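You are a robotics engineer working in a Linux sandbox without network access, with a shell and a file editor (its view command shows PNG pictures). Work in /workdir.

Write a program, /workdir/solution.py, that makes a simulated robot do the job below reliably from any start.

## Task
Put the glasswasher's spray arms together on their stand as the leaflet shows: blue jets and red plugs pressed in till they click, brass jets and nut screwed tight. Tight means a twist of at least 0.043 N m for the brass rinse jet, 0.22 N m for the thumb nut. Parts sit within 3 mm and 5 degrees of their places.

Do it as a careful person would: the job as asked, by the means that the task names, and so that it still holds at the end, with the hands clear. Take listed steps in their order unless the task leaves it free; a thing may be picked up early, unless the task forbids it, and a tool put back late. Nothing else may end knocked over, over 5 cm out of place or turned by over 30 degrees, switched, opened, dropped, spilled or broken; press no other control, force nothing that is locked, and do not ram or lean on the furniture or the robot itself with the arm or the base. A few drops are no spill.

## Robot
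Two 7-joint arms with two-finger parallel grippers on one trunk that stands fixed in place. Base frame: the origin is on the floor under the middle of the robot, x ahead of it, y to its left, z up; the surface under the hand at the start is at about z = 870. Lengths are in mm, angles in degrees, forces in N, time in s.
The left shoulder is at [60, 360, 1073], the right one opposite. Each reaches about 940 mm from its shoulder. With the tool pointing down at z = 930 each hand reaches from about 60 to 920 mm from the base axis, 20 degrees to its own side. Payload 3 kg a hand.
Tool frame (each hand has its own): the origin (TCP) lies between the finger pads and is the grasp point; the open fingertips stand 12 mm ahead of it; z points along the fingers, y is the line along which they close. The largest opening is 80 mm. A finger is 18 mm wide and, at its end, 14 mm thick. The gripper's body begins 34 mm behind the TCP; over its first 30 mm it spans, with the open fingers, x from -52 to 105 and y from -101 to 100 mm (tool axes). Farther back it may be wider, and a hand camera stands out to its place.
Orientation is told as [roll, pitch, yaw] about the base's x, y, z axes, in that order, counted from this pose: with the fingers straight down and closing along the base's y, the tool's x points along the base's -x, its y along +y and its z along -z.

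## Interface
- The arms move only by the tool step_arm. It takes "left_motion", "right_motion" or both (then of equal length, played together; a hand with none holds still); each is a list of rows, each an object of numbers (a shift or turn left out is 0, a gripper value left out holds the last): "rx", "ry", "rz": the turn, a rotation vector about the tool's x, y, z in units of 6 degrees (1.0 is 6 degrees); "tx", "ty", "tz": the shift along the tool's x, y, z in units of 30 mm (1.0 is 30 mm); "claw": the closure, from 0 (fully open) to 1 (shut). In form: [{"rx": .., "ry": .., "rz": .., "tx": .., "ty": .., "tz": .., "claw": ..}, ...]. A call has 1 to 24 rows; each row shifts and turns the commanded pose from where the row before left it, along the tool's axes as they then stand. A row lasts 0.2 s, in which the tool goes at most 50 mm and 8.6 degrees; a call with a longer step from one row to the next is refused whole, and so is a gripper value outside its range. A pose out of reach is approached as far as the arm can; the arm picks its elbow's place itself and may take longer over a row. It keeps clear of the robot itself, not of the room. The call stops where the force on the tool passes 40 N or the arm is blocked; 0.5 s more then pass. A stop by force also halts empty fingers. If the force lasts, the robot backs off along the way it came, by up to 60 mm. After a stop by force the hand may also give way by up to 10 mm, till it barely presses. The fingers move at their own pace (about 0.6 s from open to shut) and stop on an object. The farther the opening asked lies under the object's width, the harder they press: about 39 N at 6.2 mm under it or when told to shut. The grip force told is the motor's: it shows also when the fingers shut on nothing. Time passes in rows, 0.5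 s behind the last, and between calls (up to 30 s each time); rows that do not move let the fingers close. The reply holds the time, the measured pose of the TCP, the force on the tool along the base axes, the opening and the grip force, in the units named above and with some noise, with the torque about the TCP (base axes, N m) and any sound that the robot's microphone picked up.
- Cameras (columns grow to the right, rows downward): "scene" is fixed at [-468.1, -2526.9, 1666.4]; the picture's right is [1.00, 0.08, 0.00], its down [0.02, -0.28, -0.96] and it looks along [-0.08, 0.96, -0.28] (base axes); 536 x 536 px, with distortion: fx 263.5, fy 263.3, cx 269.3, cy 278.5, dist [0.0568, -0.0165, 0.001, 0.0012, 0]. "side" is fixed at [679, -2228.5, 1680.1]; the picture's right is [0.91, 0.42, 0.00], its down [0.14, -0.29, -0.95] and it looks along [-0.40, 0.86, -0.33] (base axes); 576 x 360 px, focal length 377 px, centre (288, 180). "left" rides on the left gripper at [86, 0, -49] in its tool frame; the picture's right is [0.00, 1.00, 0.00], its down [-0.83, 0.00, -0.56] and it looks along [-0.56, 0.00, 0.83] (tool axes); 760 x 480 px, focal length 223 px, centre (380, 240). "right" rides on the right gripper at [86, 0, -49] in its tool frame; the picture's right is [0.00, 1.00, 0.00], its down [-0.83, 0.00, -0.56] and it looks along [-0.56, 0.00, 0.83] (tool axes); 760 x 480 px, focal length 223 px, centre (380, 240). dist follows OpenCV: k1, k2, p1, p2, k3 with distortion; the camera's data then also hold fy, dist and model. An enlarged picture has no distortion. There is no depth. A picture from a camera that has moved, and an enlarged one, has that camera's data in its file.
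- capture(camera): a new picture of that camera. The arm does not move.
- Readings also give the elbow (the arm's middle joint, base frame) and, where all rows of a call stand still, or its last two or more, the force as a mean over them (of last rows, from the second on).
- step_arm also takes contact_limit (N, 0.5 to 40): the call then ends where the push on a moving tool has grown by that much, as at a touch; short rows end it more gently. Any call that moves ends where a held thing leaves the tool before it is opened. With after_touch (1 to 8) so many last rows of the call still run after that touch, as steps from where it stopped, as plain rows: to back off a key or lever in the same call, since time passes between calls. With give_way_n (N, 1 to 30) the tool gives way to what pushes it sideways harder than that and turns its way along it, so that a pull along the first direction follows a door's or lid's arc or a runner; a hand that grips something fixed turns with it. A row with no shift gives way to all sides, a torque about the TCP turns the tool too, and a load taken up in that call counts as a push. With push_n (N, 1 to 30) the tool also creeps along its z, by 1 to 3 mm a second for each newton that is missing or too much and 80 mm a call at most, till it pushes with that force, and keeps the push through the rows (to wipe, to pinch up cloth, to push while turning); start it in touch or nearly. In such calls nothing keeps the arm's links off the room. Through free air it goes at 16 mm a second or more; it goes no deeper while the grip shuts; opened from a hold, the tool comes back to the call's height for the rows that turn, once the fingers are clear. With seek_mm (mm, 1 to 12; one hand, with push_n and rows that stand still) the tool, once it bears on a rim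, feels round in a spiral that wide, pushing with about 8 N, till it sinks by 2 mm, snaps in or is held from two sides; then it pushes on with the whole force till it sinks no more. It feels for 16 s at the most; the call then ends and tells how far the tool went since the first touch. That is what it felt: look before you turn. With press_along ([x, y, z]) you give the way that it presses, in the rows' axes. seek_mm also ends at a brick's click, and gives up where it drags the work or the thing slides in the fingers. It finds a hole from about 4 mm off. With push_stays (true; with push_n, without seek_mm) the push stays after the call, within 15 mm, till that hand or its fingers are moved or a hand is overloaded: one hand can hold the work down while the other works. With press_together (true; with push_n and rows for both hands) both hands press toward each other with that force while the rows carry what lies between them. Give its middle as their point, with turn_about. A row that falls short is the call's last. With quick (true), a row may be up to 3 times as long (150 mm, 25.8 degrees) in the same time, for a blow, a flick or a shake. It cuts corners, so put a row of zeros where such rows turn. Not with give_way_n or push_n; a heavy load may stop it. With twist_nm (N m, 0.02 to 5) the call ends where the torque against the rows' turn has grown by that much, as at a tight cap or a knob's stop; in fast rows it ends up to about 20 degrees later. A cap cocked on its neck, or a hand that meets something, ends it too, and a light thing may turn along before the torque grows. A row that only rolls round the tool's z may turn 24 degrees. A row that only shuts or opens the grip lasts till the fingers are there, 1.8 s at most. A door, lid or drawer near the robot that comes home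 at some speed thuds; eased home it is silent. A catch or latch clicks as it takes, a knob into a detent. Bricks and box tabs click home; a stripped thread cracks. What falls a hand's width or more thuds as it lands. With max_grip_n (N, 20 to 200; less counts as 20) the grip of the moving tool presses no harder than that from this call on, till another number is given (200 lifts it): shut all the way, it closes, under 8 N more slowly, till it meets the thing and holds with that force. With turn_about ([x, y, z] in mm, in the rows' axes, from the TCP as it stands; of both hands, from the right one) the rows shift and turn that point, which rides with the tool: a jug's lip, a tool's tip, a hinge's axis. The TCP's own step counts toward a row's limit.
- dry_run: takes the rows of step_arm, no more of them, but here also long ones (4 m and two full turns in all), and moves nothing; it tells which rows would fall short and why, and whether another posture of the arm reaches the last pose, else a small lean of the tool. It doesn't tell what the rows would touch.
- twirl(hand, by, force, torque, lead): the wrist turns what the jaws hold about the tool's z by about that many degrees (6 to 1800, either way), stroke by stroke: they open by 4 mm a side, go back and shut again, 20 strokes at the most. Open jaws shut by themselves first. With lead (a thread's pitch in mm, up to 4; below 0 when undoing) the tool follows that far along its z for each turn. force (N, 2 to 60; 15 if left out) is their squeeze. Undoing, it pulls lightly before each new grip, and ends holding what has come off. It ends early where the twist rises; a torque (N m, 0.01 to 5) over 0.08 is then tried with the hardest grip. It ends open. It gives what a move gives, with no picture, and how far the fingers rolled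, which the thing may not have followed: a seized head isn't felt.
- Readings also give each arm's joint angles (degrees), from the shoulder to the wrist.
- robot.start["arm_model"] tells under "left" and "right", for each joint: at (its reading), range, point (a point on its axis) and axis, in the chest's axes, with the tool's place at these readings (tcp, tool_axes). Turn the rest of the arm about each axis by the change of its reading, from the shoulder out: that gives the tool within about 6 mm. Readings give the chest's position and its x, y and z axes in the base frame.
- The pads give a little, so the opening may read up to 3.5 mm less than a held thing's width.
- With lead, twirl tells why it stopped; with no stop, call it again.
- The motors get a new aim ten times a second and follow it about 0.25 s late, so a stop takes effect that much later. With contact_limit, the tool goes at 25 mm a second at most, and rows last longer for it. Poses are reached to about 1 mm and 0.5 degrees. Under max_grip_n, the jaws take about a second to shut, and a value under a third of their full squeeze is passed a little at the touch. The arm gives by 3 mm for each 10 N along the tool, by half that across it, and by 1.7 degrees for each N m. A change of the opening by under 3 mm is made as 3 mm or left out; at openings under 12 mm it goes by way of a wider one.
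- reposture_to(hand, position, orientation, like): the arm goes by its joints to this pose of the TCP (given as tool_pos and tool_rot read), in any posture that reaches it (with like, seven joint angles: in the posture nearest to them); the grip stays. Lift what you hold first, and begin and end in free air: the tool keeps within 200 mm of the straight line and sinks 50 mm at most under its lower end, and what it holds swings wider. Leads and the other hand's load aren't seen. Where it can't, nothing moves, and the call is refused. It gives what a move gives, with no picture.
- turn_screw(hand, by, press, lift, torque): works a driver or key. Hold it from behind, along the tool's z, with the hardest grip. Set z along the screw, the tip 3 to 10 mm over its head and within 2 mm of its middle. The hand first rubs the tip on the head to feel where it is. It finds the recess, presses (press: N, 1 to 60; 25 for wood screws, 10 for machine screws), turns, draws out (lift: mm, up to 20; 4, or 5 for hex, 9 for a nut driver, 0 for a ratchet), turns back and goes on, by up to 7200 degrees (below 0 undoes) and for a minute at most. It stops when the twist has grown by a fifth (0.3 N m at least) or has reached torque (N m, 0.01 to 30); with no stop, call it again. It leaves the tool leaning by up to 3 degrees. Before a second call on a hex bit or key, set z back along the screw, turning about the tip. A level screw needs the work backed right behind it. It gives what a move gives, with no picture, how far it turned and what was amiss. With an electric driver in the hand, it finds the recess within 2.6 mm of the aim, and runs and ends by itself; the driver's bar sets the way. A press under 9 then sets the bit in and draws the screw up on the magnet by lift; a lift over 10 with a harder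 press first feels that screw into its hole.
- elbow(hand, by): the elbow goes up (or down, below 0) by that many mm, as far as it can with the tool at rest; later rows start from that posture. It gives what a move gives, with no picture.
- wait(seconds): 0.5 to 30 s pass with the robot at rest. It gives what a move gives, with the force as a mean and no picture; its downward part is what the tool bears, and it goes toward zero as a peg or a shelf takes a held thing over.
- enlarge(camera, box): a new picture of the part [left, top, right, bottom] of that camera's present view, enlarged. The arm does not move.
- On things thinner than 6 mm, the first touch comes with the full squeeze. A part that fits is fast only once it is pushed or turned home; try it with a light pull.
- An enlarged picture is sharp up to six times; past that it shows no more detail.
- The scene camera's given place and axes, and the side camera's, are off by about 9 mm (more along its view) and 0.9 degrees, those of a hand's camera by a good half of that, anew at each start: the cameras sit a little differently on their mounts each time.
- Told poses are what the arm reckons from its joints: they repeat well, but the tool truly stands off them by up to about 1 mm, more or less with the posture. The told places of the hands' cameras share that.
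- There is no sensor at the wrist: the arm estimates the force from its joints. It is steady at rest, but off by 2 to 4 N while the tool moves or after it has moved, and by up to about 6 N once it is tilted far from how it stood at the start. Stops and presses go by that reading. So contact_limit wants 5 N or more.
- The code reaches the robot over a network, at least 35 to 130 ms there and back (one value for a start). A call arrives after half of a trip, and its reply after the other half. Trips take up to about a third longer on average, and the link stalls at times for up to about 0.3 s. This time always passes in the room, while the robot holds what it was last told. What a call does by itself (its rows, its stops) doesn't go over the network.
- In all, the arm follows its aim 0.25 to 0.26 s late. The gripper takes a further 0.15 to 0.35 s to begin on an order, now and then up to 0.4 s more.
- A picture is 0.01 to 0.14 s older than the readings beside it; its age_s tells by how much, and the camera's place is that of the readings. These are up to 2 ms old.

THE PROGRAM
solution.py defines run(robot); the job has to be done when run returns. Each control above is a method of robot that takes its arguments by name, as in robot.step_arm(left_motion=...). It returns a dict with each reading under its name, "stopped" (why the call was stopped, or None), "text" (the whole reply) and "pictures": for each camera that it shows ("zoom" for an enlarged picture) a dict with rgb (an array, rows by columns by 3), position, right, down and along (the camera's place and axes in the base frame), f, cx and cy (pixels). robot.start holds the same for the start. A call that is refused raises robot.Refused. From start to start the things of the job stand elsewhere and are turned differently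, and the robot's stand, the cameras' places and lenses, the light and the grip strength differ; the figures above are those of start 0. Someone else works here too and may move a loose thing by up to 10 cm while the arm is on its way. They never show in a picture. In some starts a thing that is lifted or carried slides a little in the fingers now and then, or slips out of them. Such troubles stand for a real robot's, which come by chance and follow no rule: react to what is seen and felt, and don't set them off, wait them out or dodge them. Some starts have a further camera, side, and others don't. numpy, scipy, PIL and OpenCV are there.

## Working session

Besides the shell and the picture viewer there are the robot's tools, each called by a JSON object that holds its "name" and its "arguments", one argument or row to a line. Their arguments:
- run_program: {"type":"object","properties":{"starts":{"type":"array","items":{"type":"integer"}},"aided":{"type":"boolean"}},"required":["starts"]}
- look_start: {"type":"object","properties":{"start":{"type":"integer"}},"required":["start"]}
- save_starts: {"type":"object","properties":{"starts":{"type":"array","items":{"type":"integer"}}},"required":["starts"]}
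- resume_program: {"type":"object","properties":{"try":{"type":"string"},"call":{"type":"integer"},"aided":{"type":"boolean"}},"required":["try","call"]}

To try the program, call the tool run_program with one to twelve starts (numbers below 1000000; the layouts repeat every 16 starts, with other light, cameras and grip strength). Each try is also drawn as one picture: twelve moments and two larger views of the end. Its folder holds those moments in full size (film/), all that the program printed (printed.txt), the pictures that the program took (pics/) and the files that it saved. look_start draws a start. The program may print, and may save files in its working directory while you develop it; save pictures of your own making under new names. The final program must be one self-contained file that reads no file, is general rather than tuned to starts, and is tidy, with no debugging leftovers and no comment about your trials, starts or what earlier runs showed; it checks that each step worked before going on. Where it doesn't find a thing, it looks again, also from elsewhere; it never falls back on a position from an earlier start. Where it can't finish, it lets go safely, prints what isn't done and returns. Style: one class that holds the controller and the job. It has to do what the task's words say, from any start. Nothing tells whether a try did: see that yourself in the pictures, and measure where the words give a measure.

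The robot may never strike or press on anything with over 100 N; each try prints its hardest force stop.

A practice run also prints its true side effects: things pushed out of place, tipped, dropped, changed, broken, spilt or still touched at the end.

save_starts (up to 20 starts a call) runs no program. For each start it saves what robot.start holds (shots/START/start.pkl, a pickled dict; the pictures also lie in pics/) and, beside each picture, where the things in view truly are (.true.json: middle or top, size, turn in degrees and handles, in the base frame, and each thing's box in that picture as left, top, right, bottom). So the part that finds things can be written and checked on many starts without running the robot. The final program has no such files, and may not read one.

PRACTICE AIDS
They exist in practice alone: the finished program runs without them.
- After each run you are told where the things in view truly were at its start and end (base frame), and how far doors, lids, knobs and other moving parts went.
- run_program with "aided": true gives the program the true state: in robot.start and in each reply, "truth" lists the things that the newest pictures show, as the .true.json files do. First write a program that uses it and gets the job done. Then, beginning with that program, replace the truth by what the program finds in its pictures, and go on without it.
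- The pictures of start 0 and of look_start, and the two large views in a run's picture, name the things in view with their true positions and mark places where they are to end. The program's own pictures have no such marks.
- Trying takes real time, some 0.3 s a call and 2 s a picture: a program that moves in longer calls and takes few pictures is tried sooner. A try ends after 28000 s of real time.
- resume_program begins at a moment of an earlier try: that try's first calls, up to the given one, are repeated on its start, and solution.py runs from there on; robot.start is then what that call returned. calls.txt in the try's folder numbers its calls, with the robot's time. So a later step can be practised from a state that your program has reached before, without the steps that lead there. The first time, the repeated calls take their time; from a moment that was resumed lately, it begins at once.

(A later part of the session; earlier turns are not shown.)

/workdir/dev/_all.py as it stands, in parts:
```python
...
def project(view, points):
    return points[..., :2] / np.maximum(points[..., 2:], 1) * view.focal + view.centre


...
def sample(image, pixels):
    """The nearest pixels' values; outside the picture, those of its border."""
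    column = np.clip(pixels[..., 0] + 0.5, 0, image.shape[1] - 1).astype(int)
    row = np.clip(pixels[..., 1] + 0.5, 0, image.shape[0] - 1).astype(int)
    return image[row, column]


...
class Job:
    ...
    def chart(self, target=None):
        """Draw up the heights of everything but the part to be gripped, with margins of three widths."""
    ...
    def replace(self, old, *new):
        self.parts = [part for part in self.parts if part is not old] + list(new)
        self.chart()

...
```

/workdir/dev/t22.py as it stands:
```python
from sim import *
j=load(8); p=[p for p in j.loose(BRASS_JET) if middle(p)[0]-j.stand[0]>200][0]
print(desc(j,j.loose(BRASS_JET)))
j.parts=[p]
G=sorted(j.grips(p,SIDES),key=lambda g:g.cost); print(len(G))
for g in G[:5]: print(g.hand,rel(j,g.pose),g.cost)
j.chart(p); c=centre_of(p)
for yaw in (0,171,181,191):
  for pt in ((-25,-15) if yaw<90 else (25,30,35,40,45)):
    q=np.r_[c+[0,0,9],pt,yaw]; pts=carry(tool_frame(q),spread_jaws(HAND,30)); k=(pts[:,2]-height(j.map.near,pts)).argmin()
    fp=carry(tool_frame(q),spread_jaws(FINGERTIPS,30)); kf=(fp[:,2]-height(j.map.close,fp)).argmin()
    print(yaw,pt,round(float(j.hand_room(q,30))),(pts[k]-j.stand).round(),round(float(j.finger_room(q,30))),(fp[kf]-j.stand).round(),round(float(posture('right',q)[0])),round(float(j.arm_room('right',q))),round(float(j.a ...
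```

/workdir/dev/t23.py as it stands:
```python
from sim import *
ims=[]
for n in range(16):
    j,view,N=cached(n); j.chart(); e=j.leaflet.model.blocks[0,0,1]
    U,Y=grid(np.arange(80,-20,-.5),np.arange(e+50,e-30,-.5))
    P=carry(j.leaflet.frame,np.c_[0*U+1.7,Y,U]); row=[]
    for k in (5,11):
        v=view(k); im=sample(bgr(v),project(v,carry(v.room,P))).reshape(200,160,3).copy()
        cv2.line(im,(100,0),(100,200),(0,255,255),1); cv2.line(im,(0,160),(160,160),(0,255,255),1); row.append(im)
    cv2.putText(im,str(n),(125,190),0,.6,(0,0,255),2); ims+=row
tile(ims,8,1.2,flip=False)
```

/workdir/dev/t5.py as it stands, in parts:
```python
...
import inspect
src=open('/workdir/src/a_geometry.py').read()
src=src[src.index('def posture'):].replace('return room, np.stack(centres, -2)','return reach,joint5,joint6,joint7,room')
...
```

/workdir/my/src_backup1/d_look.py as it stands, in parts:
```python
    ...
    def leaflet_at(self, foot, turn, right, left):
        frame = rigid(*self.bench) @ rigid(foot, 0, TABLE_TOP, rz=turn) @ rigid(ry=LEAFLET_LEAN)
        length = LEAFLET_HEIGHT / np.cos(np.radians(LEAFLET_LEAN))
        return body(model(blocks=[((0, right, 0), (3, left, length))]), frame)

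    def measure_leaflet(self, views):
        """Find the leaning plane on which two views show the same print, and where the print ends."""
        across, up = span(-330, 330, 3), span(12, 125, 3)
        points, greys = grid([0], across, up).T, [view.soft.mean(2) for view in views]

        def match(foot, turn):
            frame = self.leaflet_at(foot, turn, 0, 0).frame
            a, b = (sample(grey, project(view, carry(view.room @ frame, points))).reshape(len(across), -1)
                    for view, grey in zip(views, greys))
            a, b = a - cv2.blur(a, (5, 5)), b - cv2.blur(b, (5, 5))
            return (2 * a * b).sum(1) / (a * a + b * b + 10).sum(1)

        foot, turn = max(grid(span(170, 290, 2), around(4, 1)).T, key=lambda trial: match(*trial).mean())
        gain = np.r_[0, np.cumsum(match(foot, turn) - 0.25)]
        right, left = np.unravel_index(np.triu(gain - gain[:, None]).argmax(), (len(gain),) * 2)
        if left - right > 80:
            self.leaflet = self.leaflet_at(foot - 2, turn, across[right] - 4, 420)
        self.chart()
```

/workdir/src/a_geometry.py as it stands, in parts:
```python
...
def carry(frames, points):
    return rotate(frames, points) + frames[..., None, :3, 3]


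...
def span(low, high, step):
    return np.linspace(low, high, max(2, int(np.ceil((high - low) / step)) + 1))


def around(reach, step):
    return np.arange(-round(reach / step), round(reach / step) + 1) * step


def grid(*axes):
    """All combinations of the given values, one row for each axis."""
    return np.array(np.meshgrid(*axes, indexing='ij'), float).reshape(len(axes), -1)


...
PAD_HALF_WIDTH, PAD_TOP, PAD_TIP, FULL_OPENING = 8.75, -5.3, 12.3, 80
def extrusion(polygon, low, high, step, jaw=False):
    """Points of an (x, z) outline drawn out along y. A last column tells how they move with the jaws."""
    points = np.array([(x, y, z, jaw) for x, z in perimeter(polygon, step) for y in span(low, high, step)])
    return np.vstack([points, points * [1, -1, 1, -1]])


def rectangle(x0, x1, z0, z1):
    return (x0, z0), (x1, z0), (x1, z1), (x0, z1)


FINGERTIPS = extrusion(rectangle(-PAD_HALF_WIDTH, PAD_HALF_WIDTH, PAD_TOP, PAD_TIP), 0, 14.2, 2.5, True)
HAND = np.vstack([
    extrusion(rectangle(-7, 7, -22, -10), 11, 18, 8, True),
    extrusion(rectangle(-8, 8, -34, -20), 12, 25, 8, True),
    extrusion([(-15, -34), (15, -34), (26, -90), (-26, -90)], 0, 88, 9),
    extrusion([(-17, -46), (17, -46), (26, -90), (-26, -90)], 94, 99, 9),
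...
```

View /workdir/my/v.png

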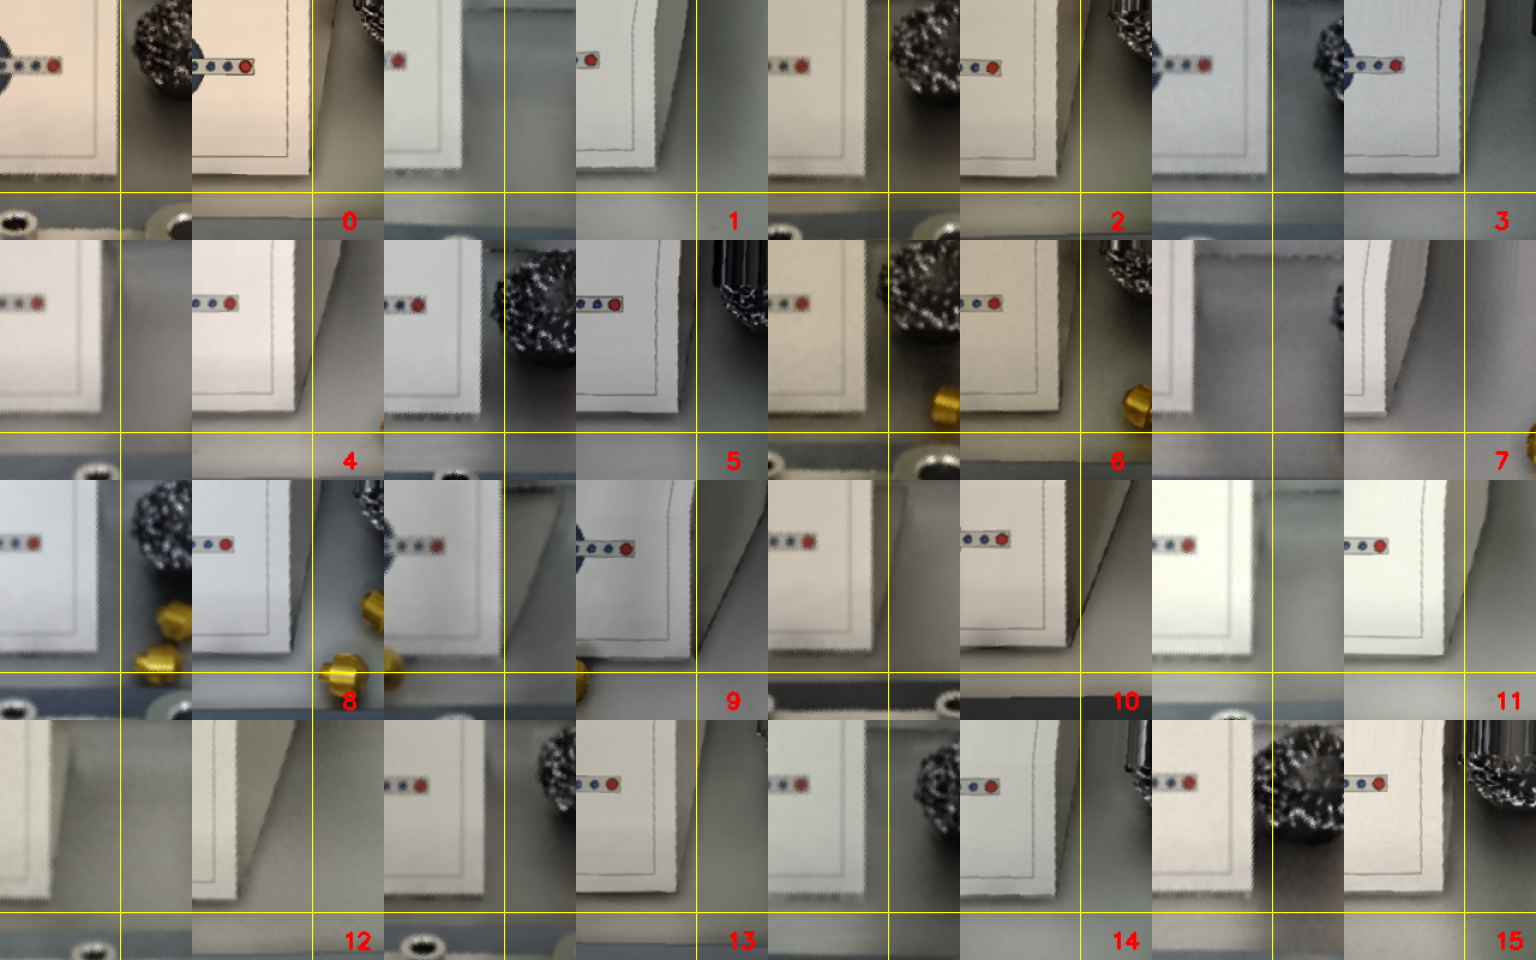

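```bash
cd /workdir && python - <<'EOF'
p='/workdir/src/d_look.py'; s=open(p).read()
a=s.index("    def measure_leaflet(")
s=s[:a]+'''    def measure_leaflet(self, views):
        """Find the leaning plane on which two views show the same print, and the sheet's right edge."""
        greys = [view.soft.mean(2) for view in views]

        def prints(foot, turn, across, up):
            points = carry(self.leaflet_at(foot, turn, 0, 0).frame, grid([0], across, up).T)
            return [sample(grey, project(view, carry(view.room, points))).reshape(len(across), -1)
                    for view, grey in zip(views, greys)]

        def match(foot, turn):
            a, b = (patch - cv2.blur(patch, (5, 5)) for patch in prints(foot, turn, across, span(12, 125, 3)))
            return (2 * a * b).sum(1) / (a * a + b * b + 10).sum(1)

        across = span(-330, 330, 3)
        foot, turn = max(grid(span(170, 290, 2), around(4, 1)).T, key=lambda trial: match(*trial).mean())
        gain = np.r_[0, np.cumsum(match(foot, turn) - 0.25)]
        right, left = np.unravel_index(np.triu(gain - gain[:, None]).argmax(), (len(gain),) * 2)
        if left - right > 80:
            border = across[right] + span(-12, 40, 0.5)
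            brightness = prints(foot, turn, border, span(12, 40, 1))[-1].mean(1)
            self.leaflet = self.leaflet_at(foot - 2, turn, border[(brightness[6:] - brightness[:-6]).argmax()] + 1, 420)
        self.chart()
'''
open(p,'w').write(s)
p='/workdir/src/a_geometry.py'; s=open(p).read()
s=s.replace('''FINGERTIPS = extrusion(rectangle(-PAD_HALF_WIDTH, PAD_HALF_WIDTH, PAD_TOP, PAD_TIP), 0, 14.2, 2.5, True)
HAND = np.vstack([
    extrusion(rectangle(-7, 7, -22, -10), 11, 18, 8, True),
    extrusion(rectangle(-8, 8, -34, -20), 12, 25, 8, True),
''','''FINGERTIPS = np.vstack([
    extrusion(rectangle(-PAD_HALF_WIDTH, PAD_HALF_WIDTH, PAD_TOP, PAD_TIP), 0, 14.2, 2.5, True),
    extrusion(rectangle(-7, 7, -22, -10), 11, 18, 4, True),
    extrusion(rectangle(-8, 8, -34, -20), 12, 25, 4, True)])
HAND = np.vstack([
''')
open(p,'w').write(s)
EOF
sed -i 's/FINGERTIPS/FINGERS/g' src/*.py; cd dev; export OMP_NUM_THREADS=1; python cache.py | cut -c1-120; python t22.py | head -8; python t23.py
```

```text
0 [705.07  24.68 878.19] 24 [196.   0.  -8.] [-159.  420.]
1 [655.64 -75.33 877.9 ] 24 [210.   0.  -8.] [-118.5  420. ]
2 [655.66 -24.56 878.25] 24 [210.   0.  -8.] [-154.  420.]
3 [704.74 -75.17 877.89] 24 [208.   0.  -8.] [-146.5  420. ]
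4 [705.21 -24.65 878.13] 24 [208.   0.  -8.] [-116.5  420. ]
5 [704.12  25.66 877.24] 24 [216.   0.  -8.] [-159.5  420. ]
6 [604.86 123.73 877.9 ] 24 [196.   0.  -8.] [-160.  420.]
7 [ 654.77 -124.97  878.09] 24 [220.   0.  -8.] [-109.5  420. ]
8 [ 705.5  -125.73  878.38] 24 [202.   0.  -8.] [-151.  420.]
9 [604.78 -25.71 878.07] 24 [216.   0.  -8.] [-48. 420.]
10 [705.15 -74.46 878.07] 24 [198.   0.  -8.] [-81.5 420. ]
11 [655.17 -74.66 877.89] 24 [216.   0.  -8.] [-125.  420.]
12 [605.42  24.07 878.46] 24 [206.   0.  -8.] [-101.5  420. ]
13 [605.57  25.04 877.74] 24 [196.   0.  -8.] [-143.  420.]
14 [ 604.88 -124.97  876.8 ] 24 [218.   0.  -8.] [-147.5  420. ]
15 [ 705.99 -124.81  878.12] 24 [216.   0.  -8.] [-170.5  420. ]
[([230.0, -188.0, -0.0], -129, 89), ([195.0, -175.0, -0.0], -96, 92), ([-76.0, -178.0, 8.0], -53, 90), ([40.0, -374.0, -0.0], -1, 90)]
14
right [227, -187, 8, 35, 181] 15.60179706289453
right [227, -187, 8, 35, 181] 17.10179706289453
right [227, -187, 9, 30, 181] 17.83307783835975
right [230, -187, 11, 35, 181] 17.99871129657646
right [230, -187, 8, 40, 181] 19.03388790346314Traceback (most recent call last):
  File "/workdir/dev/t22.py", line 11, in <module>
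    fp=carry(tool_frame(q),spread_jaws(FINGERTIPS,30)); kf=(fp[:,2]-height(j.map.close,fp)).argmin()
                                       ^^^^^^^^^^
NameError: name 'FINGERTIPS' is not defined. Did you mean: 'FINGERS'?
```

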